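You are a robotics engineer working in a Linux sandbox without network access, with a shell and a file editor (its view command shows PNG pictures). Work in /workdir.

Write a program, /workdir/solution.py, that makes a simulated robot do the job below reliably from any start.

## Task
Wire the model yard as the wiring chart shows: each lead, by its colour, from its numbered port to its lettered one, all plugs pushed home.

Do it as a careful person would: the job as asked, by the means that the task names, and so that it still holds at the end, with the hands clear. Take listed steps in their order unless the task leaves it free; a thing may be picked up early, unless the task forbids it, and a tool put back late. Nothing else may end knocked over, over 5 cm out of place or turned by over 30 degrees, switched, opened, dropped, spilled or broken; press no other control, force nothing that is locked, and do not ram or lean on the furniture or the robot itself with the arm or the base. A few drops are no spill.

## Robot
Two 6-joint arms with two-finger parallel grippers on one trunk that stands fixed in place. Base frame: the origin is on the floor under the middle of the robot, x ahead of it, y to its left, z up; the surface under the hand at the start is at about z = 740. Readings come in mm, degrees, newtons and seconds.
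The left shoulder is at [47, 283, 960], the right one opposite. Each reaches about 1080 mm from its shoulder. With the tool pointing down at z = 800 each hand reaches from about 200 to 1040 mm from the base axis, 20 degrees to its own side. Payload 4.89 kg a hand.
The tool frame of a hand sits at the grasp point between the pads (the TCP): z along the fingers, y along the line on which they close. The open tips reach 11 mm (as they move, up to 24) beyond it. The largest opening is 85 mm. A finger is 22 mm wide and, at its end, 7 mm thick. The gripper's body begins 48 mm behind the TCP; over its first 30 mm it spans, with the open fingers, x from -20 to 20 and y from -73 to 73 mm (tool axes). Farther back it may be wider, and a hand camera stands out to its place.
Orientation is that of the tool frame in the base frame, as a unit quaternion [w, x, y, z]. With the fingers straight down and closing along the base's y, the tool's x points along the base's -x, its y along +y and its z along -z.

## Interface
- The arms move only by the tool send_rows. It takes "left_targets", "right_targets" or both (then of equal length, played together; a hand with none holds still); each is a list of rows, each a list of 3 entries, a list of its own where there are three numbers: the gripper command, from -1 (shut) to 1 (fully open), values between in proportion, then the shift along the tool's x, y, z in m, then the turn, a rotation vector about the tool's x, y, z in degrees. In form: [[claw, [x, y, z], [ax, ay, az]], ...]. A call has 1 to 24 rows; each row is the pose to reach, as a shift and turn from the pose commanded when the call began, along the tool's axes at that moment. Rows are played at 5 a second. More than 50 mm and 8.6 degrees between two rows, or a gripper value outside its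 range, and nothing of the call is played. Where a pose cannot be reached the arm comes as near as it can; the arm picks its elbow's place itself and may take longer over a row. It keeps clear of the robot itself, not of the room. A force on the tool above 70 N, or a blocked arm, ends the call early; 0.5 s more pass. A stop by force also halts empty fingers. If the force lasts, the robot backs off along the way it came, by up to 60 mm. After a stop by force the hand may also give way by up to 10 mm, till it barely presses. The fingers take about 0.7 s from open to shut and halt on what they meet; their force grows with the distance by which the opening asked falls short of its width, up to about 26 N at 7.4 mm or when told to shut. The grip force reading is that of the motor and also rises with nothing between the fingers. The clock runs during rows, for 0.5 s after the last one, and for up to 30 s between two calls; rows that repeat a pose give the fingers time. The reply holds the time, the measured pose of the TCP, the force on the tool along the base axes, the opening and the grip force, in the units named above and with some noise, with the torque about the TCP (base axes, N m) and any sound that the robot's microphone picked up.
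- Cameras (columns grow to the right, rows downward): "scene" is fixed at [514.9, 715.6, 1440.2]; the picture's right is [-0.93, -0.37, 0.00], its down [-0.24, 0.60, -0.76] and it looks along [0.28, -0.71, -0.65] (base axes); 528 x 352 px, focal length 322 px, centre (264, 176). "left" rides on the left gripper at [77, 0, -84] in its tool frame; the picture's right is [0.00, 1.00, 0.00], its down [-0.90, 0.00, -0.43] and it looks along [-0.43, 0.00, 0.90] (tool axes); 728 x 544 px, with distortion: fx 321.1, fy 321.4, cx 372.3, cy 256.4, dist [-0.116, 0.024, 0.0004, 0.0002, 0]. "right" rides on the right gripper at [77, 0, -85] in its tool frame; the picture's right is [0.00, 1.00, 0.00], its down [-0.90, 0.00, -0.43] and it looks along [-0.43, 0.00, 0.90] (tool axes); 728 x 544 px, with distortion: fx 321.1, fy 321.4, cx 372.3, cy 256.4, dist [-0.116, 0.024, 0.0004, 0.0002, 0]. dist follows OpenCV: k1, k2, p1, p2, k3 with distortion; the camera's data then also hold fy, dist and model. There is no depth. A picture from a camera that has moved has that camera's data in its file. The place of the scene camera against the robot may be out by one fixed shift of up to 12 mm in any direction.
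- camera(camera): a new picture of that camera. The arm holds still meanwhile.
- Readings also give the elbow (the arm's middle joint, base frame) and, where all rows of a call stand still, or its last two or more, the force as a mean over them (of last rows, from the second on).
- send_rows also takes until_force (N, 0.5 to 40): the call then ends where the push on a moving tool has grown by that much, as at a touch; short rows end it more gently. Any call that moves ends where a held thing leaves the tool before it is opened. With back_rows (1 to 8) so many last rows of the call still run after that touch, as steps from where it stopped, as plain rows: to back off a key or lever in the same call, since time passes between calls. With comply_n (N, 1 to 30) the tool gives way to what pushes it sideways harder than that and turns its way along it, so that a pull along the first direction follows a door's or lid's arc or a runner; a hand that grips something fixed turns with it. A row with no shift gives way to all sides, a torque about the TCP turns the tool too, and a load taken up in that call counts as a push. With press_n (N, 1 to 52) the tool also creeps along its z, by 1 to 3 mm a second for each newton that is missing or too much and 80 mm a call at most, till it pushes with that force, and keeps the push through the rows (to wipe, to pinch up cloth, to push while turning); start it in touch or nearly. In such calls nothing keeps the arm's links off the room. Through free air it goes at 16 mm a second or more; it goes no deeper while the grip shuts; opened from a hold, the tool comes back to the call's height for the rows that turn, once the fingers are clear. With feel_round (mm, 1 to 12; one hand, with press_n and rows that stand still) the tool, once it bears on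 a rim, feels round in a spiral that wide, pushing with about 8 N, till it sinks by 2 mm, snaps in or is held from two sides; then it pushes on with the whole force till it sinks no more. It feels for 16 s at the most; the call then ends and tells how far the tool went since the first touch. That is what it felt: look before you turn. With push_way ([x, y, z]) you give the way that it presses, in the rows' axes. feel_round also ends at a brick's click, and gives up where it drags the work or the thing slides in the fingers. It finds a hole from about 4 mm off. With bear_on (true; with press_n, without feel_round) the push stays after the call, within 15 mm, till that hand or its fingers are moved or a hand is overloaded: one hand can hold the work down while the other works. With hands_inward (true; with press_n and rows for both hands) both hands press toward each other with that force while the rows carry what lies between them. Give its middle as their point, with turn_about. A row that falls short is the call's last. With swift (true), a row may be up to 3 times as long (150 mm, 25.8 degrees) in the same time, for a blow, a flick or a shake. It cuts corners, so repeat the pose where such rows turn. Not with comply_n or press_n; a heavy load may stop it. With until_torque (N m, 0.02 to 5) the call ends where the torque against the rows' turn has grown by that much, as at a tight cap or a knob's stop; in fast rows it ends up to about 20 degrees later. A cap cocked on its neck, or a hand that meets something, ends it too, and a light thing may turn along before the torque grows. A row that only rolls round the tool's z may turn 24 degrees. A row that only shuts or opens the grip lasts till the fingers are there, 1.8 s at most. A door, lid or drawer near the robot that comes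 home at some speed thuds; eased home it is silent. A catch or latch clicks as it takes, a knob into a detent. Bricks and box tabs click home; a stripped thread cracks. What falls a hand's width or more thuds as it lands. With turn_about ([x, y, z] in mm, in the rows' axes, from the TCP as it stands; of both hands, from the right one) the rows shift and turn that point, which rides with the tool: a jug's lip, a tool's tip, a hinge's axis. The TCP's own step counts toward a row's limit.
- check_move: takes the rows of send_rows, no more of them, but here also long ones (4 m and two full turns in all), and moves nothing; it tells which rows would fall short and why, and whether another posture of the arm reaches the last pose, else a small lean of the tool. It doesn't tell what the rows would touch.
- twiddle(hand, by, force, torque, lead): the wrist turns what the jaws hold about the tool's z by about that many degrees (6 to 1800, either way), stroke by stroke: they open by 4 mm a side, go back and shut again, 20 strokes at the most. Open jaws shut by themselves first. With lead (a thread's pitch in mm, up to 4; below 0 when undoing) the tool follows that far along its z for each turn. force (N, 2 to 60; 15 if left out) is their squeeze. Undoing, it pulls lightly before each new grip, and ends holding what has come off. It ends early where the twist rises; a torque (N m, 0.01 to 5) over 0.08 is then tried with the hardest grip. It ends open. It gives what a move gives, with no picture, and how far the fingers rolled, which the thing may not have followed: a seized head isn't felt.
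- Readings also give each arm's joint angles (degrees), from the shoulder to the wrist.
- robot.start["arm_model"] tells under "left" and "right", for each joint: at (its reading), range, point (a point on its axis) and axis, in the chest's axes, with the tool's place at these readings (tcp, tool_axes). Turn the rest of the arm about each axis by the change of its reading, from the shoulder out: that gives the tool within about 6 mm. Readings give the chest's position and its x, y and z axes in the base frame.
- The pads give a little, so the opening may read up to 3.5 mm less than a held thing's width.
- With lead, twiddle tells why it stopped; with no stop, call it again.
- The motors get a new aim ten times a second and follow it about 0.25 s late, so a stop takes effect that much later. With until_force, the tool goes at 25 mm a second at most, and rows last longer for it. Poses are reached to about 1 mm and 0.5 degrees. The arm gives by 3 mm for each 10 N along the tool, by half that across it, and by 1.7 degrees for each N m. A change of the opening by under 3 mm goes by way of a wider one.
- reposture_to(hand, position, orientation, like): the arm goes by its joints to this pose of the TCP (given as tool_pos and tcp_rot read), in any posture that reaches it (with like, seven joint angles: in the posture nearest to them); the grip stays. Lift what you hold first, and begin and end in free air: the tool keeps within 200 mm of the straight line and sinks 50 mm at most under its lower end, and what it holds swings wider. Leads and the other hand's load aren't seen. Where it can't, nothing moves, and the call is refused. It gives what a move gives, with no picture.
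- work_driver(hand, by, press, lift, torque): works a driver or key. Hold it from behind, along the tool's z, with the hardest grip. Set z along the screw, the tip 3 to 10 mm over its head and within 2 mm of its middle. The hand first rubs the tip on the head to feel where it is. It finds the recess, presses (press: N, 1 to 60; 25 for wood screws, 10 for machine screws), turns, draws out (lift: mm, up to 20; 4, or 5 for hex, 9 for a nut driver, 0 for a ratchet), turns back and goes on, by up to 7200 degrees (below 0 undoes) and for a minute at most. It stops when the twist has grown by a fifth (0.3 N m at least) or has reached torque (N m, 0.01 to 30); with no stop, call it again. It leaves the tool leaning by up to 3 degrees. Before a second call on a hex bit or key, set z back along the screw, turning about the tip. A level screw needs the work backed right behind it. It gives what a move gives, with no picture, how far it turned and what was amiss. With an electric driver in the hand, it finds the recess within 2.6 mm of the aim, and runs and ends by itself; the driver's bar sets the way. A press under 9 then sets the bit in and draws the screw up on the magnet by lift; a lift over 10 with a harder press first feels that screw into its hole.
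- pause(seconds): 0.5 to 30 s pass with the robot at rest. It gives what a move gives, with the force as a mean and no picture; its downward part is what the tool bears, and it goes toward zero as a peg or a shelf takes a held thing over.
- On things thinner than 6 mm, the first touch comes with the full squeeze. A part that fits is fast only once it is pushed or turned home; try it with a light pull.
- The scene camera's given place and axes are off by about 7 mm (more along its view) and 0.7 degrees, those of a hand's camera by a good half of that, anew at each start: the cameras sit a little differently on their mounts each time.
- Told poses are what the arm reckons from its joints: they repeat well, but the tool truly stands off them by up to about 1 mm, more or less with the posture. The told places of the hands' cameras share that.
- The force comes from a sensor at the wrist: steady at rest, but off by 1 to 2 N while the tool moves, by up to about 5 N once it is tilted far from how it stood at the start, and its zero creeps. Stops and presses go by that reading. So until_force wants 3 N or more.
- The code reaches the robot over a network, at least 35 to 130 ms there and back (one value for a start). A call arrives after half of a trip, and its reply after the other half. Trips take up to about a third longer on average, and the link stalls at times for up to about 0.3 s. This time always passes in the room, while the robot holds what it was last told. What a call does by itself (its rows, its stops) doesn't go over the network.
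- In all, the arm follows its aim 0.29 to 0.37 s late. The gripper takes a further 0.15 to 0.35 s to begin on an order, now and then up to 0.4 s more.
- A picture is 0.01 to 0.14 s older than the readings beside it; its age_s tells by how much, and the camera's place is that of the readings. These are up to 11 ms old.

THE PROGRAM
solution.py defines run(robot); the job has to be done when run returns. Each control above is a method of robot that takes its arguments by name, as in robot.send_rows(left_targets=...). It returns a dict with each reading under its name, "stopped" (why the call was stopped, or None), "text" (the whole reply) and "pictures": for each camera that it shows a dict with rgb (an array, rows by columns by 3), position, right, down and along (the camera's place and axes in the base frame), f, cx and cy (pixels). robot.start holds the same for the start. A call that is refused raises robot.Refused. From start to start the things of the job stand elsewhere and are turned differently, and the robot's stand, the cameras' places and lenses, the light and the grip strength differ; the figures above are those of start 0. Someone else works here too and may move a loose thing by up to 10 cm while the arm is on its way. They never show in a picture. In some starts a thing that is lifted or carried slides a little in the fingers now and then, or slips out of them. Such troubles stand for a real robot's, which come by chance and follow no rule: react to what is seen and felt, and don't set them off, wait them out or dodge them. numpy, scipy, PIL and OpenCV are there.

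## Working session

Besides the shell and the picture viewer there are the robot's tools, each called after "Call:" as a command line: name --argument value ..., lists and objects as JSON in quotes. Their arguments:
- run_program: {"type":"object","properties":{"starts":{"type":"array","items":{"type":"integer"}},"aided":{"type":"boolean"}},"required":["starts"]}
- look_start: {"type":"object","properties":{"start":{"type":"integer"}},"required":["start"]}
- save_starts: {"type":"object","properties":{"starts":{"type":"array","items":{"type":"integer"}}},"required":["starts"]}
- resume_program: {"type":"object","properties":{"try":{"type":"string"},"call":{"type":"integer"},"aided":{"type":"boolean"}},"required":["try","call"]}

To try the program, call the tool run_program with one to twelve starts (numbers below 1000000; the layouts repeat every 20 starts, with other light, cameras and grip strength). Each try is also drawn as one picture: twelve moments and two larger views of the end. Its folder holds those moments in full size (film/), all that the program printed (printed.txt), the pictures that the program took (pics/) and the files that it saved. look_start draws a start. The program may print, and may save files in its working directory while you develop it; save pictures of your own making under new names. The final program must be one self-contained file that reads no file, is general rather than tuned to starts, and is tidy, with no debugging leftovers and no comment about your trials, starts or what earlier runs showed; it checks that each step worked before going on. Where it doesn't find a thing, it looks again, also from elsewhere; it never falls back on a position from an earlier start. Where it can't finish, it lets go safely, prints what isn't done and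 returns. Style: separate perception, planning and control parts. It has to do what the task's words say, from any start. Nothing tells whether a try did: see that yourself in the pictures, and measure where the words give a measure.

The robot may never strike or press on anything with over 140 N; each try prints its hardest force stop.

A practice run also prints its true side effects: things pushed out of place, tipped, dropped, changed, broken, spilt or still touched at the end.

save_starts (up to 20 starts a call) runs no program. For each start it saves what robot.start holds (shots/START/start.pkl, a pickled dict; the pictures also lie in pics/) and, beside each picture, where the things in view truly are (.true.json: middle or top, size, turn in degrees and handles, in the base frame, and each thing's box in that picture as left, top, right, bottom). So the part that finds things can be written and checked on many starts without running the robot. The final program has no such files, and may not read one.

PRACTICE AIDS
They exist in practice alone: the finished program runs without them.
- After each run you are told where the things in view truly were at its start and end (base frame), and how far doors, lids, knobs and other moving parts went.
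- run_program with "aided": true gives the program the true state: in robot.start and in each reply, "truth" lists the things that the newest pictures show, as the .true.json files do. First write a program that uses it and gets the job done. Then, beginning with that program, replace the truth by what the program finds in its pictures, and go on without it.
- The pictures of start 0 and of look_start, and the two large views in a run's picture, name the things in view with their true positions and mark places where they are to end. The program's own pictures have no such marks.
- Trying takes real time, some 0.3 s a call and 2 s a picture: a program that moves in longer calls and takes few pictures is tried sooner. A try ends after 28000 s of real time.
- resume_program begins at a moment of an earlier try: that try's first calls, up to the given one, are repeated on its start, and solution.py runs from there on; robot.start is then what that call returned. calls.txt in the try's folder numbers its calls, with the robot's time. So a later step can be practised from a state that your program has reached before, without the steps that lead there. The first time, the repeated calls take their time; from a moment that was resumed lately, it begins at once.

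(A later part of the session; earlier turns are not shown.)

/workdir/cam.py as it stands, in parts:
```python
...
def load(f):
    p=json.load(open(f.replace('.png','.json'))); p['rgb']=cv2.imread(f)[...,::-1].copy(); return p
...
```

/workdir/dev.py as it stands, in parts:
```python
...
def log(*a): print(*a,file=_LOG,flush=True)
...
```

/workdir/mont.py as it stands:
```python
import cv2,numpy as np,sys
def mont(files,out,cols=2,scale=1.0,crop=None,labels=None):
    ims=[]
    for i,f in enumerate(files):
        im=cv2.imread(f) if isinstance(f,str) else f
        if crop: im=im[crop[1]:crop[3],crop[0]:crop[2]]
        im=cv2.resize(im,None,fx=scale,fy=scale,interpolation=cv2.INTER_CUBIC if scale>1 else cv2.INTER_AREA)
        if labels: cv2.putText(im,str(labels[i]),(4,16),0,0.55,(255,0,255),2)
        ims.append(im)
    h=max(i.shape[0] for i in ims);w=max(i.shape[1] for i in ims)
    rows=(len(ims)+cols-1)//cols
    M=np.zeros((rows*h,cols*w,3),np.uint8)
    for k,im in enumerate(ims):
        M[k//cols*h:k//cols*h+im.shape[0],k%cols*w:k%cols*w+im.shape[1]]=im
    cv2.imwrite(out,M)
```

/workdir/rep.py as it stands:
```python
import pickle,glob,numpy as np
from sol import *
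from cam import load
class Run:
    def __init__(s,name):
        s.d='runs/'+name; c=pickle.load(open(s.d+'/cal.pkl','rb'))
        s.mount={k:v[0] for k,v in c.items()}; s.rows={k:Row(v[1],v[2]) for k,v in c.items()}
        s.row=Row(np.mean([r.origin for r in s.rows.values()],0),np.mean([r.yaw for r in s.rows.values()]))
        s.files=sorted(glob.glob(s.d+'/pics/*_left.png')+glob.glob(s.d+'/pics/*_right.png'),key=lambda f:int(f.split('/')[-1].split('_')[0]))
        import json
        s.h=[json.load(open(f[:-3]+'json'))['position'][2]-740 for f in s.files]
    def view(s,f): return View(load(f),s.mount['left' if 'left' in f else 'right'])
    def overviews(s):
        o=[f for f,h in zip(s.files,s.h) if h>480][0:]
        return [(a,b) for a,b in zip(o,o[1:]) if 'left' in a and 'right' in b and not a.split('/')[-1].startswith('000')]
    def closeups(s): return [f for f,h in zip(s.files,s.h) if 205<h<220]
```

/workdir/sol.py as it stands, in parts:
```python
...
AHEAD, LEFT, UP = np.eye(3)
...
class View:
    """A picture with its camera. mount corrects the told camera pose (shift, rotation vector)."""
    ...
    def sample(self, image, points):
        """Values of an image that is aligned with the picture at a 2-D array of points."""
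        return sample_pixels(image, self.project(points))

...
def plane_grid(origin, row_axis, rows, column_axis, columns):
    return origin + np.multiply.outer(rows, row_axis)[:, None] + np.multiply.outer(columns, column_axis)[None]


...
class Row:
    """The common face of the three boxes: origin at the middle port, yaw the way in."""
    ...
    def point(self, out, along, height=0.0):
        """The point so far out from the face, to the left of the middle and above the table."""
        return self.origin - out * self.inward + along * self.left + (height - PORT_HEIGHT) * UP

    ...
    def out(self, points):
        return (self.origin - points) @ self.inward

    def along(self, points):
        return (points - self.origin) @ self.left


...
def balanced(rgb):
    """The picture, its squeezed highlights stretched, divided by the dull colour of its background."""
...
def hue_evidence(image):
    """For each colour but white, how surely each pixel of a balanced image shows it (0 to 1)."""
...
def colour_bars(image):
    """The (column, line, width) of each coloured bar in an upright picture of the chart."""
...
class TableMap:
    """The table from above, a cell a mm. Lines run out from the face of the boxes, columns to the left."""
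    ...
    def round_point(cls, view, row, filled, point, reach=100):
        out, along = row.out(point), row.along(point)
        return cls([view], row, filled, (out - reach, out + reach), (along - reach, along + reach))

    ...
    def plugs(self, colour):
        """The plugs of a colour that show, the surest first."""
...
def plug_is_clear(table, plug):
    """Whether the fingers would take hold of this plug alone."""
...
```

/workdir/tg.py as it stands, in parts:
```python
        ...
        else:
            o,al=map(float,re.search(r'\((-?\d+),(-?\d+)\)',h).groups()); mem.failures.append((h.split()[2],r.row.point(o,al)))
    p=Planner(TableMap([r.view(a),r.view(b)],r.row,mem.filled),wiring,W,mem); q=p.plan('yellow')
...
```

Call:
run_program --starts '[180,187,191,198,193,197,190,185]'

```text
start 180: the program ran to its end; ended at 1077 s after 559 calls; force stops 0; side effects: none; picture: runs/025_start180/film.png
truly, at the start (base frame, mm): red lead middle [543.0, -116.0, 743.0]; red plug middle [662.0, -69.0, 747.0], turned -81.0 degrees; red plug middle [671.0, -122.0, 747.0], turned -81.0 degrees; blue lead middle [563.0, 378.0, 743.0]; blue plug middle [691.0, 381.0, 747.0], turned -101.0 degrees; blue plug middle [681.0, 328.0, 747.0], turned -101.0 degrees; yellow lead middle [588.0, -269.0, 744.0]; yellow plug middle [709.0, -310.0, 747.0], turned -121.0 degrees; yellow plug middle [681.0, -356.0, 747.0], turned -121.0 degrees; green lead middle [622.0, 173.0, 743.0]; green plug middle [747.0, 147.0, 747.0], turned -114.0 degrees; green plug middle [725.0, 97.0, 747.0], turned -114.0 degrees; white lead middle [576.0, -280.0, 744.0]; white plug middle [679.0, -200.0, 747.0], turned -69.0 degrees; white plug middle [699.0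, -252.0, 747.0], turned -67.0 degrees; purple lead middle [626.0, 283.0, 743.0]
truly, at the end (base frame, mm): red lead middle [657.0, 190.0, 754.0]; red plug middle [776.0, 260.0, 774.0], turned -90.0 degrees; red plug middle [776.0, 108.0, 774.0], turned -90.0 degrees; blue lead middle [668.0, 177.0, 764.0]; blue plug middle [776.0, 300.0, 774.0], turned 90.0 degrees; blue plug middle [776.0, 72.0, 774.0], turned -90.0 degrees; yellow lead middle [658.0, 114.0, 750.0]; yellow plug middle [776.0, 180.0, 774.0], turned -90.0 degrees; yellow plug middle [776.0, 36.0, 774.0], turned -90.0 degrees; green lead middle [665.0, 121.0, 755.0]; green plug middle [776.0, 220.0, 774.0], turned -90.0 degrees; green plug middle [776.0, 0.0, 774.0], turned 165.0 degrees; white lead middle [662.0, -131.0, 752.0]; white plug middle [776.0, -36.0, 774.0], turned 178.0 degrees; white plug middle [776.0, -230.0, 774.0], turned -90.0 degrees; purple lead middle [658.0, -153.0, 758.0]
all leads are wired

start 187: the program ran to its end; ended at 1111 s after 574 calls; force stops 0; side effects: none; picture: runs/025_start187/film.png
truly, at the start (base frame, mm): red lead middle [469.0, 47.0, 743.0]; red plug middle [596.0, 35.0, 747.0], turned -95.0 degrees; red plug middle [584.0, 0.0, 747.0], turned -106.0 degrees; blue lead middle [479.0, 437.0, 743.0]; blue plug middle [605.0, 407.0, 747.0], turned -119.0 degrees; blue plug middle [579.0, 360.0, 747.0], turned -119.0 degrees; yellow lead middle [639.0, -247.0, 743.0]; yellow plug middle [760.0, -289.0, 747.0], turned -121.0 degrees; yellow plug middle [733.0, -335.0, 747.0], turned -121.0 degrees; green lead middle [566.0, 117.0, 743.0]; green plug middle [680.0, 179.0, 747.0], turned -73.0 degrees; green plug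 middle [694.0, 127.0, 747.0], turned -74.0 degrees; white lead middle [513.0, -183.0, 743.0]; white plug middle [624.0, -118.0, 747.0], turned -70.0 degrees; white plug middle [640.0, -169.0, 747.0], turned -70.0 degrees; purple lead middle [532.0, 272.0, 743.0]
truly, at the end (base frame, mm): red lead middle [609.0, 244.0, 750.0]; red plug middle [726.0, 310.0, 774.0], turned -91.0 degrees; red plug middle [726.0, 158.0, 774.0], turned -90.0 degrees; blue lead middle [615.0, 230.0, 757.0]; blue plug middle [726.0, 350.0, 774.0], turned -46.0 degrees; blue plug middle [726.0, 122.0, 774.0], turned -90.0 degrees; yellow lead middle [606.0, 151.0, 755.0]; yellow plug middle [726.0, 230.0, 774.0], turned -90.0 degrees; yellow plug middle [726.0, 86.0, 774.0], turned -90.0 degrees; green lead middle [615.0, 158.0, 751.0]; green plug middle [726.0, 270.0, 774.0], turned -90.0 degrees; green plug middle [726.0, 50.0, 774.0], turned -90.0 degrees; white lead middle [612.0, -89.0, 751.0]; white plug middle [726.0, 14.0, 774.0], turned -91.0 degrees; white plug middle [726.0, -180.0, 774.0], turned -90.0 degrees; purple lead middle [606.0, -76.0, 752.0]
all leads are wired

start 191: the program ran to its end; ended at 1031 s after 527 calls; force stops 0; side effects: none; picture: runs/025_start191/film.png
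truly, at the start (base frame, mm): red lead middle [618.0, -110.0, 743.0]; red plug middle [742.0, -137.0, 747.0], turned -110.0 degrees; red plug middle [722.0, -186.0, 747.0], turned -116.0 degrees; blue lead middle [677.0, 318.0, 743.0]; blue plug middle [800.0, 353.0, 747.0], turned -86.0 degrees; blue plug middle [804.0, 299.0, 747.0], turned -86.0 degrees; yellow lead middle [680.0, -316.0, 743.0]; yellow plug middle [799.0, -367.0, 747.0], turned -126.0 degrees; yellow plug middle [767.0, -411.0, 747.0], turned -124.0 degrees; green lead middle [668.0, 83.0, 743.0]; green plug middle [797.0, 79.0, 747.0], turned -104.0 degrees; green plug middle [784.0, 27.0, 747.0], turned -104.0 degrees; white lead middle [617.0, -284.0, 744.0]; white plug middle [735.0, -241.0, 747.0], turned -86.0 degrees; white plug middle [748.0, -296.0, 747.0], turned -85.0 degrees; purple lead middle [629.0, 194.0, 743.0]
truly, at the end (base frame, mm): red lead middle [709.0, 140.0, 752.0]; red plug middle [826.0, 210.0, 774.0], turned -90.0 degrees; red plug middle [826.0, 58.0, 774.0], turned -90.0 degrees; blue lead middle [715.0, 131.0, 759.0]; blue plug middle [826.0, 250.0, 774.0], turned 46.0 degrees; blue plug middle [826.0, 22.0, 774.0], turned -90.0 degrees; yellow lead middle [706.0, 61.0, 753.0]; yellow plug middle [826.0, 130.0, 774.0], turned -90.0 degrees; yellow plug middle [826.0, -14.0, 774.0], turned -90.0 degrees; green lead middle [715.0, 59.0, 751.0]; green plug middle [826.0, 170.0, 774.0], turned -90.0 degrees; green plug middle [826.0, -50.0, 774.0], turned -90.0 degrees; white lead middle [712.0, -189.0, 753.0]; white plug middle [826.0, -86.0, 774.0], turned -90.0 degrees; white plug middle [826.0, -280.0, 774.0], turned -90.0 degrees; purple lead middle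 [706.0, -192.0, 755.0]
all leads are wired

start 198: the program ran to its end; ended at 1158 s after 586 calls; force stops 0; side effects: none; picture: runs/025_start198/film.png
truly, at the start (base frame, mm): red lead middle [558.0, -95.0, 743.0]; red plug middle [654.0, -10.0, 747.0], turned -61.0 degrees; red plug middle [680.0, -57.0, 747.0], turned -62.0 degrees; blue lead middle [596.0, 425.0, 743.0]; blue plug middle [725.0, 413.0, 747.0], turned -111.0 degrees; blue plug middle [705.0, 362.0, 747.0], turned -111.0 degrees; yellow lead middle [511.0, -266.0, 743.0]; yellow plug middle [637.0, -240.0, 747.0], turned -90.0 degrees; yellow plug middle [637.0, -294.0, 747.0], turned -90.0 degrees; green lead middle [608.0, 151.0, 743.0]; green plug middle [735.0, 179.0, 747.0], turned -93.0 degrees; green plug middle [733.0, 125.0, 747.0], turned -92.0 degrees; white lead middle [625.0, -111.0, 743.0]; white plug middle [744.0, -63.0, 747.0], turned -79.0 degrees; white plug middle [754.0, -116.0, 747.0], turned -79.0 degrees; purple lead middle [512.0, 230.0, 743.0]
truly, at the end (base frame, mm): red lead middle [684.0, 205.0, 755.0]; red plug middle [776.0, 158.0, 774.0], turned -90.0 degrees; red plug middle [776.0, 310.0, 774.0], turned -90.0 degrees; blue lead middle [666.0, 231.0, 754.0]; blue plug middle [776.0, 350.0, 774.0], turned -90.0 degrees; blue plug middle [776.0, 122.0, 774.0], turned -90.0 degrees; yellow lead middle [657.0, 151.0, 753.0]; yellow plug middle [776.0, 230.0, 774.0], turned -90.0 degrees; yellow plug middle [776.0, 86.0, 774.0], turned -90.0 degrees; green lead middle [665.0, 159.0, 751.0]; green plug middle [776.0, 270.0, 774.0], turned -90.0 degrees; green plug middle [776.0, 50.0, 774.0], turned -90.0 degrees; white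 lead middle [662.0, -89.0, 753.0]; white plug middle [776.0, 14.0, 774.0], turned -90.0 degrees; white plug middle [776.0, -180.0, 774.0], turned -90.0 degrees; purple lead middle [657.0, -86.0, 750.0]
the orange plug is not where it was
the orange plug is not where it was
the orange plug is not where it was
the orange plug is not where it was
all leads are wired

start 193: the program ran to its end; ended at 1183 s after 588 calls; force stops 0; side effects: none; picture: runs/025_start193/film.png
truly, at the start (base frame, mm): red lead middle [588.0, -89.0, 743.0]; red plug middle [715.0, -91.0, 747.0], turned -101.0 degrees; red plug middle [704.0, -144.0, 747.0], turned -102.0 degrees; blue lead middle [521.0, 195.0, 743.0]; blue plug middle [649.0, 207.0, 747.0], turned -97.0 degrees; blue plug middle [642.0, 153.0, 747.0], turned -97.0 degrees; yellow lead middle [684.0, -411.0, 743.0]; yellow plug middle [784.0, -331.0, 747.0], turned -64.0 degrees; yellow plug middle [808.0, -380.0, 747.0], turned -64.0 degrees; green lead middle [624.0, 140.0, 743.0]; green plug middle [752.0, 134.0, 747.0], turned -105.0 degrees; green plug middle [739.0, 82.0, 747.0], turned -105.0 degrees; white lead middle [615.0, -209.0, 743.0]; white plug middle [741.0, -184.0, 747.0], turned -91.0 degrees; white plug middle [740.0, -238.0, 747.0], turned -91.0 degrees; purple lead middle [589.0, 227.0, 747.0]
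truly, at the end (base frame, mm): red lead middle [660.0, 167.0, 760.0]; red plug middle [776.0, 108.0, 774.0], turned 90.0 degrees; red plug middle [776.0, 260.0, 774.0], turned 118.0 degrees; blue lead middle [670.0, 197.0, 763.0]; blue plug middle [776.0, 300.0, 774.0], turned -90.0 degrees; blue plug middle [776.0, 72.0, 774.0], turned 90.0 degrees; yellow lead middle [656.0, 101.0, 755.0]; yellow plug middle [776.0, 180.0, 774.0], turned -90.0 degrees; yellow plug middle [776.0, 36.0, 774.0], turned -90.0 degrees; green lead middle [665.0, 111.0, 752.0]; green plug middle [776.0, 220.0, 774.0], turned -90.0 degrees; green plug middle [776.0, 0.0, 774.0], turned -90.0 degrees; white lead middle [706.0, -122.0, 760.0]; white plug middle [776.0, -36.0, 775.0], turned 8.0 degrees; white plug middle [776.0, -230.0, 774.0], turned -90.0 degrees; purple lead middle [657.0, -125.0, 754.0]
all leads are wired

start 197: the program ran to its end; ended at 231 s after 132 calls; force stops 0; side effects: none; picture: runs/025_start197/film.png
truly, at the start (base frame, mm): red lead middle [526.0, -115.0, 743.0]; red plug middle [630.0, -57.0, 747.0], turned -87.0 degrees; red plug middle [661.0, -105.0, 747.0], turned -72.0 degrees; blue lead middle [610.0, 268.0, 745.0]; blue plug middle [710.0, 346.0, 747.0], turned -67.0 degrees; blue plug middle [736.0, 298.0, 747.0], turned -59.0 degrees; yellow lead middle [665.0, -395.0, 743.0]; yellow plug middle [774.0, -327.0, 747.0], turned -70.0 degrees; yellow plug middle [793.0, -378.0, 747.0], turned -70.0 degrees; green lead middle [539.0, 41.0, 744.0]; green plug middle [665.0, 63.0, 747.0], turned -92.0 degrees; green plug middle [664.0, 9.0, 747.0], turned -95.0 degrees; white lead middle [537.0, -170.0, 744.0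]; white plug middle [664.0, -193.0, 747.0], turned -108.0 degrees; white plug middle [644.0, -242.0, 747.0], turned -115.0 degrees; purple lead middle [603.0, 254.0, 743.0]
truly, at the end (base frame, mm): red lead middle [526.0, -115.0, 743.0]; red plug middle [630.0, -57.0, 747.0], turned -87.0 degrees; red plug middle [661.0, -105.0, 747.0], turned -72.0 degrees; blue lead middle [610.0, 268.0, 745.0]; blue plug middle [710.0, 346.0, 747.0], turned -67.0 degrees; blue plug middle [736.0, 298.0, 747.0], turned -59.0 degrees; yellow lead middle [665.0, -395.0, 743.0]; yellow plug middle [774.0, -327.0, 747.0], turned -70.0 degrees; yellow plug middle [793.0, -378.0, 747.0], turned -70.0 degrees; green lead middle [539.0, 41.0, 744.0]; green plug middle [665.0, 63.0, 747.0], turned -92.0 degrees; green plug middle [664.0, 9.0, 747.0], turned -95.0 degrees; white lead middle [537.0, -170.0, 744.0]; white plug middle [664.0, -193.0, 747.0], turned -108.0 degrees; white plug middle [644.0, -242.0, 747.0], turned -115.0 degrees; purple lead middle [603.0, 254.0, 743.0]
the chart can't be read
the chart can't be read
the chart can't be read
the chart can't be read
not done: no lead is wired

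start 190: the program ran to its end; ended at 1076 s after 571 calls; force stops 0; side effects: none; picture: runs/025_start190/film.png
truly, at the start (base frame, mm): red lead middle [492.0, -237.0, 744.0]; red plug middle [597.0, -189.0, 747.0], turned -89.0 degrees; red plug middle [631.0, -238.0, 747.0], turned -85.0 degrees; blue lead middle [443.0, 209.0, 743.0]; blue plug middle [565.0, 246.0, 747.0], turned -85.0 degrees; blue plug middle [570.0, 192.0, 747.0], turned -85.0 degrees; yellow lead middle [524.0, -452.0, 743.0]; yellow plug middle [631.0, -381.0, 747.0], turned -68.0 degrees; yellow plug middle [651.0, -431.0, 747.0], turned -68.0 degrees; green lead middle [493.0, 45.0, 743.0]; green plug middle [620.0, 25.0, 747.0], turned -111.0 degrees; green plug middle [601.0, -26.0, 747.0], turned -111.0 degrees; white lead middle [492.0, -273.0, 743.0]; white plug middle [620.0, -284.0, 747.0], turned -99.0 degrees; white plug middle [606.0, -331.0, 747.0], turned -106.0 degrees; purple lead middle [556.0, 140.0, 743.0]
truly, at the end (base frame, mm): red lead middle [607.0, 90.0, 755.0]; red plug middle [726.0, 160.0, 774.0], turned -90.0 degrees; red plug middle [726.0, 8.0, 774.0], turned -90.0 degrees; blue lead middle [616.0, 85.0, 752.0]; blue plug middle [726.0, 200.0, 774.0], turned -90.0 degrees; blue plug middle [726.0, -28.0, 774.0], turned -90.0 degrees; yellow lead middle [606.0, 2.0, 754.0]; yellow plug middle [726.0, 80.0, 774.0], turned -90.0 degrees; yellow plug middle [726.0, -64.0, 774.0], turned -91.0 degrees; green lead middle [615.0, 10.0, 751.0]; green plug middle [726.0, 120.0, 774.0], turned -90.0 degrees; green plug middle [726.0, -100.0, 774.0], turned -90.0 degrees; white lead middle [611.0, -235.0, 752.0]; white plug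 middle [726.0, -136.0, 774.0], turned -90.0 degrees; white plug middle [726.0, -330.0, 774.0], turned -90.0 degrees; purple lead middle [605.0, -237.0, 754.0]
the orange plug is not where it was
the orange plug is hemmed in
all leads are wired

start 185: the program ran to its end; ended at 1036 s after 532 calls; force stops 0; side effects: none; picture: runs/025_start185/film.png
truly, at the start (base frame, mm): red lead middle [672.0, -67.0, 743.0]; red plug middle [795.0, -72.0, 747.0], turned -100.0 degrees; red plug middle [791.0, -125.0, 747.0], turned -110.0 degrees; blue lead middle [680.0, 415.0, 748.0]; blue plug middle [805.0, 396.0, 747.0], turned -114.0 degrees; blue plug middle [784.0, 347.0, 747.0], turned -114.0 degrees; yellow lead middle [549.0, -308.0, 743.0]; yellow plug middle [673.0, -278.0, 747.0], turned -88.0 degrees; yellow plug middle [675.0, -332.0, 747.0], turned -88.0 degrees; green lead middle [607.0, 54.0, 743.0]; green plug middle [720.0, 119.0, 747.0], turned -70.0 degrees; green plug middle [731.0, 72.0, 747.0], turned -70.0 degrees; white lead middle [646.0, -156.0, 743.0]; white plug middle [766.0, -202.0, 747.0], turned -123.0 degrees; white plug middle [736.0, -247.0, 747.0], turned -123.0 degrees; purple lead middle [657.0, 267.0, 743.0]
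truly, at the end (base frame, mm): red lead middle [707.0, 189.0, 755.0]; red plug middle [826.0, 260.0, 774.0], turned -90.0 degrees; red plug middle [826.0, 108.0, 774.0], turned -90.0 degrees; blue lead middle [717.0, 183.0, 753.0]; blue plug middle [826.0, 300.0, 774.0], turned -90.0 degrees; blue plug middle [826.0, 72.0, 774.0], turned -90.0 degrees; yellow lead middle [706.0, 102.0, 754.0]; yellow plug middle [826.0, 180.0, 774.0], turned -90.0 degrees; yellow plug middle [826.0, 36.0, 774.0], turned -90.0 degrees; green lead middle [715.0, 111.0, 751.0]; green plug middle [826.0, 220.0, 774.0], turned -90.0 degrees; green plug middle [826.0, 0.0, 774.0], turned -90.0 degrees; white lead middle [711.0, -137.0, 752.0]; white plug middle [826.0, -36.0, 774.0], turned -90.0 degrees; white plug middle [826.0, -230.0, 774.0], turned -90.0 degrees; purple lead middle [706.0, -140.0, 754.0]
all leads are wired
```

```bash
cd /workdir && cat runs/025_start197/log.txt | cut -c1-150; ls runs/025_start197/pics | grep png | tr '\n' ' '; for n in 198 190; do grep -v '^  ' runs/025_start$n/log.txt | cut -c1-120; done; cat t_chart.py; cat margins.py
```

```text
misfit 0.2
misfit 0.16
SETBACK the chart can't be read
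misfit 0.19
misfit 0.17
SETBACK the chart can't be read
misfit 0.11
misfit 0.1
SETBACK the chart can't be read
misfit 0.16
misfit 0.14
SETBACK the chart can't be read
000_left.png 000_right.png 000_scene.png 003_left.png 004_right.png 008_left.png 011_left.png 013_left.png 016_left.png 018_left.png 021_left.png 025_right.png 028_right.png 030_right.png 033_right.png 035_right.png 038_right.png 040_right.png 045_left.png 046_right.png 051_left.png 054_left.png 056_left.png 059_left.png 061_left.png 064_left.png 068_right.png 071_right.png 073_right.png 076_right.png 078_right.png 081_right.png 083_right.png 088_left.png 089_right.png 093_left.png 095_left.png 098_left.png 100_left.png 102_left.png 105_left.png 109_right.png 111_right.png 113_right.png 116_right.png 118_right.png 120_right.png 123_right.png 127_left.png 128_right.png 132_left.png 134_left.png 136_left.png 139_left.png 141_left.png 143_left.png 147_right.png 149_right.png 151_right.png 154_right.png 156_right.png 158_right.png 160_right.png misfit 0.18
misfit 0.18
{'red': ('1', 'B'), 'orange': ('7', 'G'), 'yellow': ('3', 'D'), 'green': ('4', 'C'), 'blue': ('2', 'A'), 'purple': ('6',
STEP 1 R orange plug (64,-1) y16 c1.1 -> (440,-215) (440,209) b0.22
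STEP 2 L white plug (40,-167) y12 c1.4 -> (395,275) (395,-149) b0.30
STEP 3 R purple plug (155,164) y-20 c1.9 -> (320,-125) (320,299)
STEP 4 L green plug (62,73) y-4 c0.2 -> (240,240) 4
STEP 5 L green plug (255,258) y112 c0.0 -> C
STEP 6 L blue plug (90,314) y-20 c0.3 -> (219,332) 2
STEP 7 L blue plug (233,341) y102 c0.0 -> A
STEP 8 L yellow plug (159,-345) y-0 c0.3 -> (219,296) 3
STEP 9 L yellow plug (227,312) y106 c0.0 -> D
STEP 10 R red CORD (183,-93) y42 c3.3 -> (250,-225) (210,-163)
STEP 11 L red plug (124,-67) y50 c0.2 -> (241,-27) B
STEP 12 L red plug (258,-26) y-118 c0.0 -> 1 b0.65
STEP 13 R orange plug (441,210) y86 c0.0 -> (314,-372) 7
SETBACK the orange plug is not where it was
STEP 14 R orange plug (441,210) y86 c0.0 -> (314,-372) 7
SETBACK the orange plug is not where it was
STEP 15 R purple plug (315,-105) y-88 c0.0 -> (314,74) E
STEP 16 R purple plug (302,66) y120 c0.0 -> 6
STEP 17 R orange plug (471,-135) y-76 c0.0 -> (314,-6) G
SETBACK the orange plug is not where it was
STEP 18 R orange plug (471,-135) y-76 c0.0 -> (314,-6) G
SETBACK the orange plug is not where it was
STEP 19 R white plug (394,-145) y-88 c0.0 -> (314,34) F
STEP 20 L white plug (315,33) y126 c0.0 -> 5
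STEP 21 R orange CORD (475,-77) y87 c4.0 -> (425,-100) (429,-25)
STEP 22 R orange plug (407,-83) y-32 c0.0 -> (314,-6) G
STEP 23 R orange plug (270,-6) y142 c0.0 -> 7
misfit 0.16
misfit 0.14
{'red': ('1', 'B'), 'orange': ('7', 'G'), 'yellow': ('3', 'D'), 'green': ('4', 'C'), 'blue': ('2', 'A'), 'purple': ('6',
STEP 1 R red plug (148,-88) y4 c1.3 -> (395,-215) (395,209) b0.30
STEP 2 R orange plug (56,-33) y6 c2.1 -> (380,35) (380,-389)
STEP 3 R white plug (136,-227) y-28 c0.1 -> (287,11) F
STEP 4 R white plug (274,0) y122 c0.0 -> 5
STEP 5 R purple plug (65,202) y-6 c0.2 -> (260,29) E
STEP 6 R purple plug (262,44) y114 c0.0 -> 6
STEP 7 R green plug (123,126) y-22 c0.1 -> (290,-70) C
STEP 8 R green plug (285,-54) y-120 c0.0 -> 4
STEP 9 L blue plug (175,291) y6 c0.0 -> (314,336) 2
STEP 10 L blue plug (307,330) y122 c0.0 -> A
STEP 11 R yellow plug (93,-334) y20 c0.0 -> (314,300) 3
STEP 12 L yellow plug (317,289) y126 c0.0 -> D
STEP 13 R orange plug (380,-388) y-88 c0.0 -> (314,-6) G
STEP 14 R orange plug (312,-3) y122 c0.0 -> 7
SETBACK the orange plug is not where it was
STEP 15 R orange plug (312,-3) y124 c0.0 -> 7
SETBACK the orange plug is hemmed in
STEP 16 R orange plug (51,-270) y-0 c1.8 -> (320,215) (320,-209) from G
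STEP 17 R orange plug (310,198) y86 c0.0 -> (314,-372) 7
STEP 18 R orange plug (308,-369) y-122 c0.0 -> G
STEP 19 L red plug (393,209) y88 c0.0 -> (314,-4) B
STEP 20 L red plug (309,-1) y-124 c0.0 -> 1
import glob, sol as S
from sol import *
from cam import load
from mont import mont
np.set_printoptions(precision=2,suppress=True,linewidth=170)
rows={0:(790,0),7:(740,50),15:(890,50),10:(740,-100)}
L={}
for st,(x,y) in rows.items():
  labels={}
  for side in('left','right'):
    fs=sorted(glob.glob(f'runs/003_start{st}/pics/*{side}.png'))[2:8]
    pics=[load(f) for f in fs]
    m,row,mis=calibrate(pics,Row(np.array([x,y,773.]),0))
    for n,a in PORTS.items():
        if (a>=0)==(side=='left'): labels[n]=port_label(View(pics[-1],m),row,n)
  L[st]=labels
mont([np.dstack([(255*ramp(g.reshape(24,24),g.min(),g.max())).astype('u1')]*3) for l in L.values() for g in l.values()],'v/a.png',14,3)
og=S.linear_sum_assignment
def spy(c):
    r=og(c); best=-c[r]; d=-c.copy(); d[r]=-1; print('   ',best,(best-d.max(1)).min().round(2)); return r
S.linear_sum_assignment=spy
for k,s in enumerate((21,22,24,25,30,36,37,39)):
    t=open(f'runs/005_start{s}/printed.txt').read().split('[')[1].split(']')[0]
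    row=Row(np.array(eval('['+t+']')),0)
    print(s,read_chart(View(load(f'runs/005_start{s}/pics/017_right.png')),row,list(L.values())[k%4]))
from rep import *
import sol,sys,json
wiring={'red': ('1', 'B'), 'orange': ('7', 'G'), 'yellow': ('3', 'D'), 'green': ('4', 'C'), 'blue': ('2', 'A'), 'purple': ('6', 'E'), 'white': ('5', 'F')}
col={p:c for c,v in wiring.items() for p in v}
src=open('sol.py').read()
ns={}; exec(src.replace("    return wiring\n","    return wiring,best_likeness\n").replace("return best if best_score > 8.5 else None","return best_score").replace("return body.mean() > 0.4","return body.mean()"),sol.__dict__)
for d in sorted(glob.glob('runs/0*_start*')):
    if int(d[5:8])<8 or d[5:8]=='012': continue
    r=Run(d[5:]); F=[f for f in r.files if not f.split('/')[-1].startswith('000')]
    score=sol.find_row([sol.View(load(f)) for f in F[:2]])
    labels={}
    for s,f in(('left',F[7]),('right',F[13])):
        sg=1 if s=='left' else -1
        labels.update({n:sol.port_label(r.view(f),r.rows[s],n) for n,a in PORTS.items() if sg*a>=0})
    w,l=sol.read_chart(r.view(F[14]),r.rows['right'],labels)
    ins=[f for f,h in zip(r.files,r.h) if 278<h<292 and f in F[20:]][-2:]
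    vals={}
    for f in ins:
        s='left' if 'left' in f else 'right'; sg=1 if s=='left' else -1
        m=sol.TableMap([r.view(f)],r.rows[s],outs=(0,150),alongs=(-340,340),height=36)
        vals.update({p:float(m.holds(p,col[p])) for p in PORTS if sg*(PORTS[p]+1)>0})
    mis=[float(x.split()[1]) for x in open(d+'/log.txt') if x.startswith('misfit')]
    print(d[5:],'row %.1f'%score,'mis',mis,'chart',w==wiring,'%.2f'%l,'holds',sorted((round(v,2),p) for p,v in vals.items())[:2],flush=True)
```

```bash
cd /workdir && cat > tc.py <<'EOF'
from rep import *
from mont import mont
row=Row(np.array([840.,0,773]),0)
ims=[]
for f in ('040','123'):
    v=View(load(f'runs/025_start197/pics/{f}_right.png'))
    wall = plane_grid(row.point(-200, 0), UP, np.arange(520, 0, -0.6), row.left, np.arange(360, -360, -0.6))
    image=v.sample(balanced(v.rgb),wall)
    print(colour_bars(image))
    ims.append(v.rgb[...,::-1].copy())
    ev=hue_evidence(image); B={'red':(0,0,255),'orange':(0,130,255),'yellow':(0,230,230),'green':(0,200,0),'blue':(255,80,0),'purple':(220,0,160)}
    a=sum(ev[c][...,None]*np.array(B[c]) for c in ev).astype('u1')
    ims.append(cv2.resize(a,(753,544)))
mont(ims,'v/a.png',2,1.0)
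EOF
python tc.py 2>&1 | tail
```

```text
{'red': (np.float64(541.0), np.float64(239.0), np.int32(288)), 'orange': (np.float64(569.5), np.float64(580.5), np.int32(341)), 'yellow': (np.float64(541.0), np.float64(349.5), np.int32(288)), 'green': (np.float64(542.0), np.float64(406.0), np.int32(292)), 'blue': (np.float64(541.0), np.float64(295.0), np.int32(288)), 'purple': (np.float64(540.0), np.float64(516.0), np.int32(288))}
{'red': (np.float64(543.5), np.float64(239.5), np.int32(289)), 'orange': (np.float64(543.5), np.float64(570.0), np.int32(285)), 'yellow': (np.float64(542.5), np.float64(350.0), np.int32(285)), 'green': (np.float64(542.5), np.float64(405.5), np.int32(289)), 'blue': (np.float64(364.0), np.float64(34.0), np.int32(86)), 'purple': (np.float64(542.5), np.float64(516.0), np.int32(289))}
```

View /workdir/v/a.png

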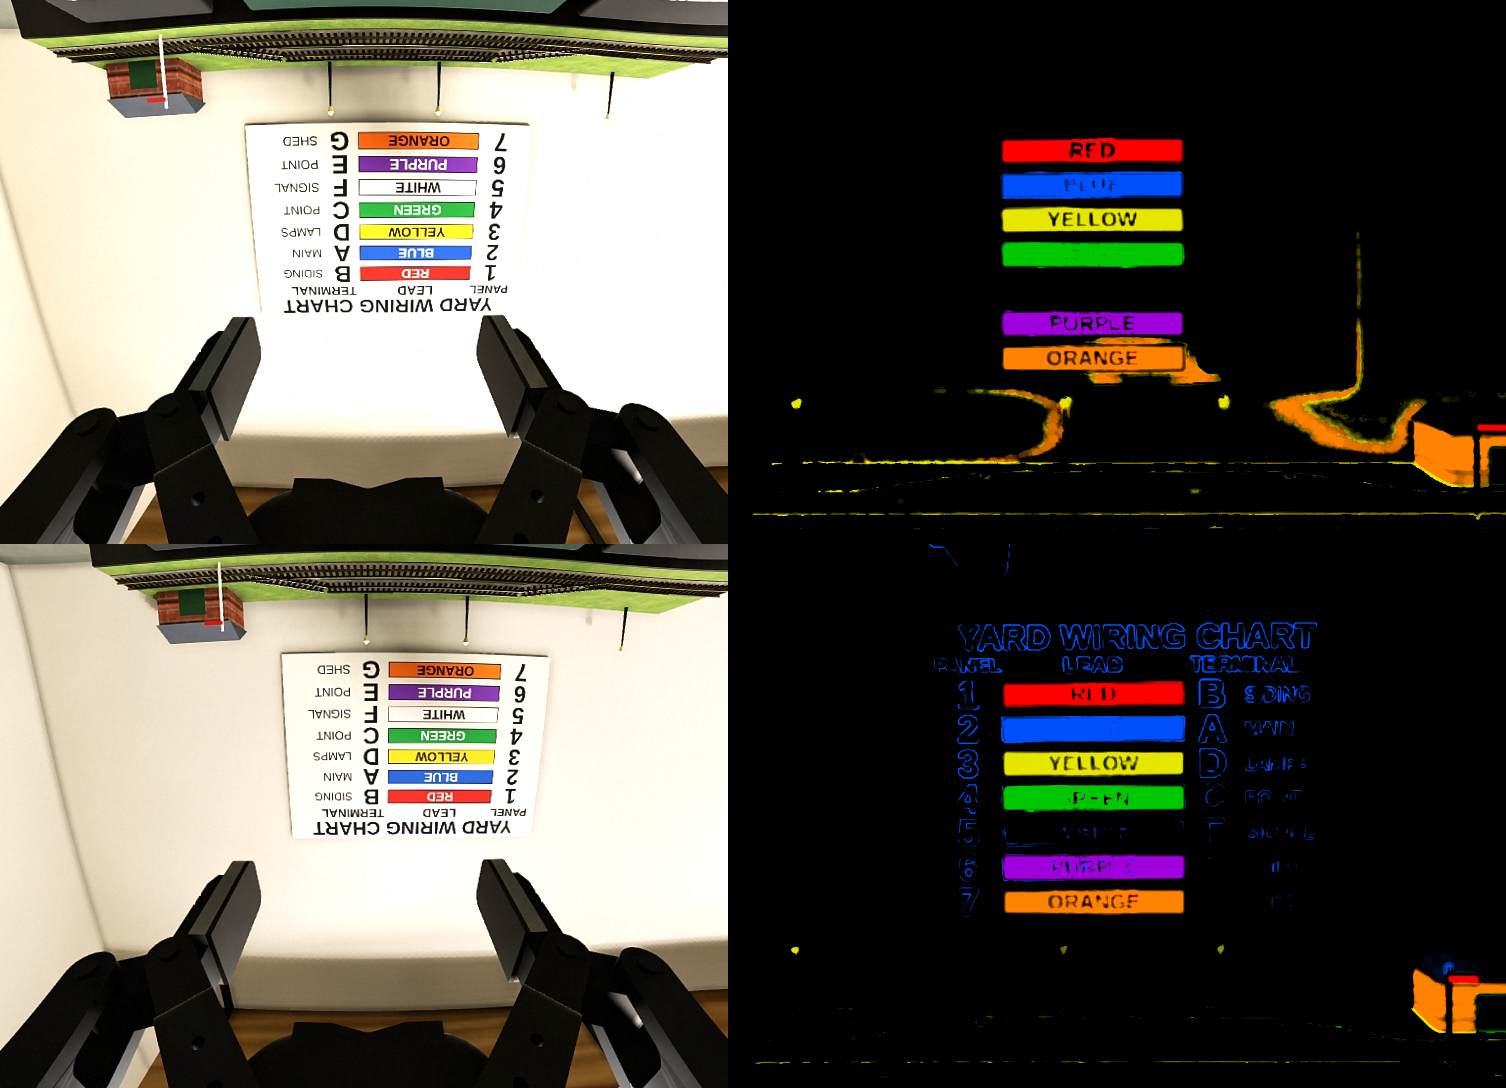

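```bash
cd /workdir && cat > tcl.py <<'EOF'
from rep import *
from mont import mont
import re,sys
ims=[]
B={'red':(0,0,255),'orange':(0,130,255),'yellow':(0,230,230),'green':(0,200,0),'blue':(255,80,0),'purple':(220,0,160),'white':(255,255,255)}
for arg in sys.argv[1:]:
    n,k=arg.split(':'); k=int(k)
    R=Run(n); h=open(R.d+'/log.txt').read().split('STEP ')[k].splitlines()[0]
    o,al=map(float,re.search(r'\((-?\d+),(-?\d+)\)',h).groups()); col=h.split()[2]
    f=R.files[R.files.index(R.overviews()[k-1][1])+1]; v=R.view(f); s='left' if 'left' in f else 'right'
    m=TableMap.round_point(v,R.rows[s],(),R.row.point(o,al))
    print(h,f,[(round(p.likeness,2),round(R.row.out(p.centre)),round(R.row.along(p.centre)),p.yaw,plug_is_clear(m,p)) for p in m.plugs(col)])
    a=sum(m.evidence[c][...,None]*np.array(B[c]) for c in B).clip(0,255).astype('u1'); a[m.scenery]=90
    ims+=[cv2.resize(v.rgb[...,::-1],(535,400)),cv2.resize(np.clip(m.image*140,0,255).astype('u1')[...,::-1],(400,400)),cv2.resize(a,(400,400))]
mont(ims,'v/a.png',3,1.0)
EOF
python tcl.py 025_start198:13 025_start198:17 025_start190:14 025_start190:15 2>&1 | tail
```

```text
13 R orange plug (441,210) y86 c0.0 -> (314,-372) 7 runs/025_start198/pics/343_right.png []
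17 R orange plug (471,-135) y-76 c0.0 -> (314,-6) G runs/025_start198/pics/410_right.png []
14 R orange plug (312,-3) y122 c0.0 -> 7 runs/025_start190/pics/384_right.png []
15 R orange plug (312,-3) y124 c0.0 -> 7 runs/025_start190/pics/392_right.png [(0.82, 316, -1, np.float64(126.0), np.False_)]
```

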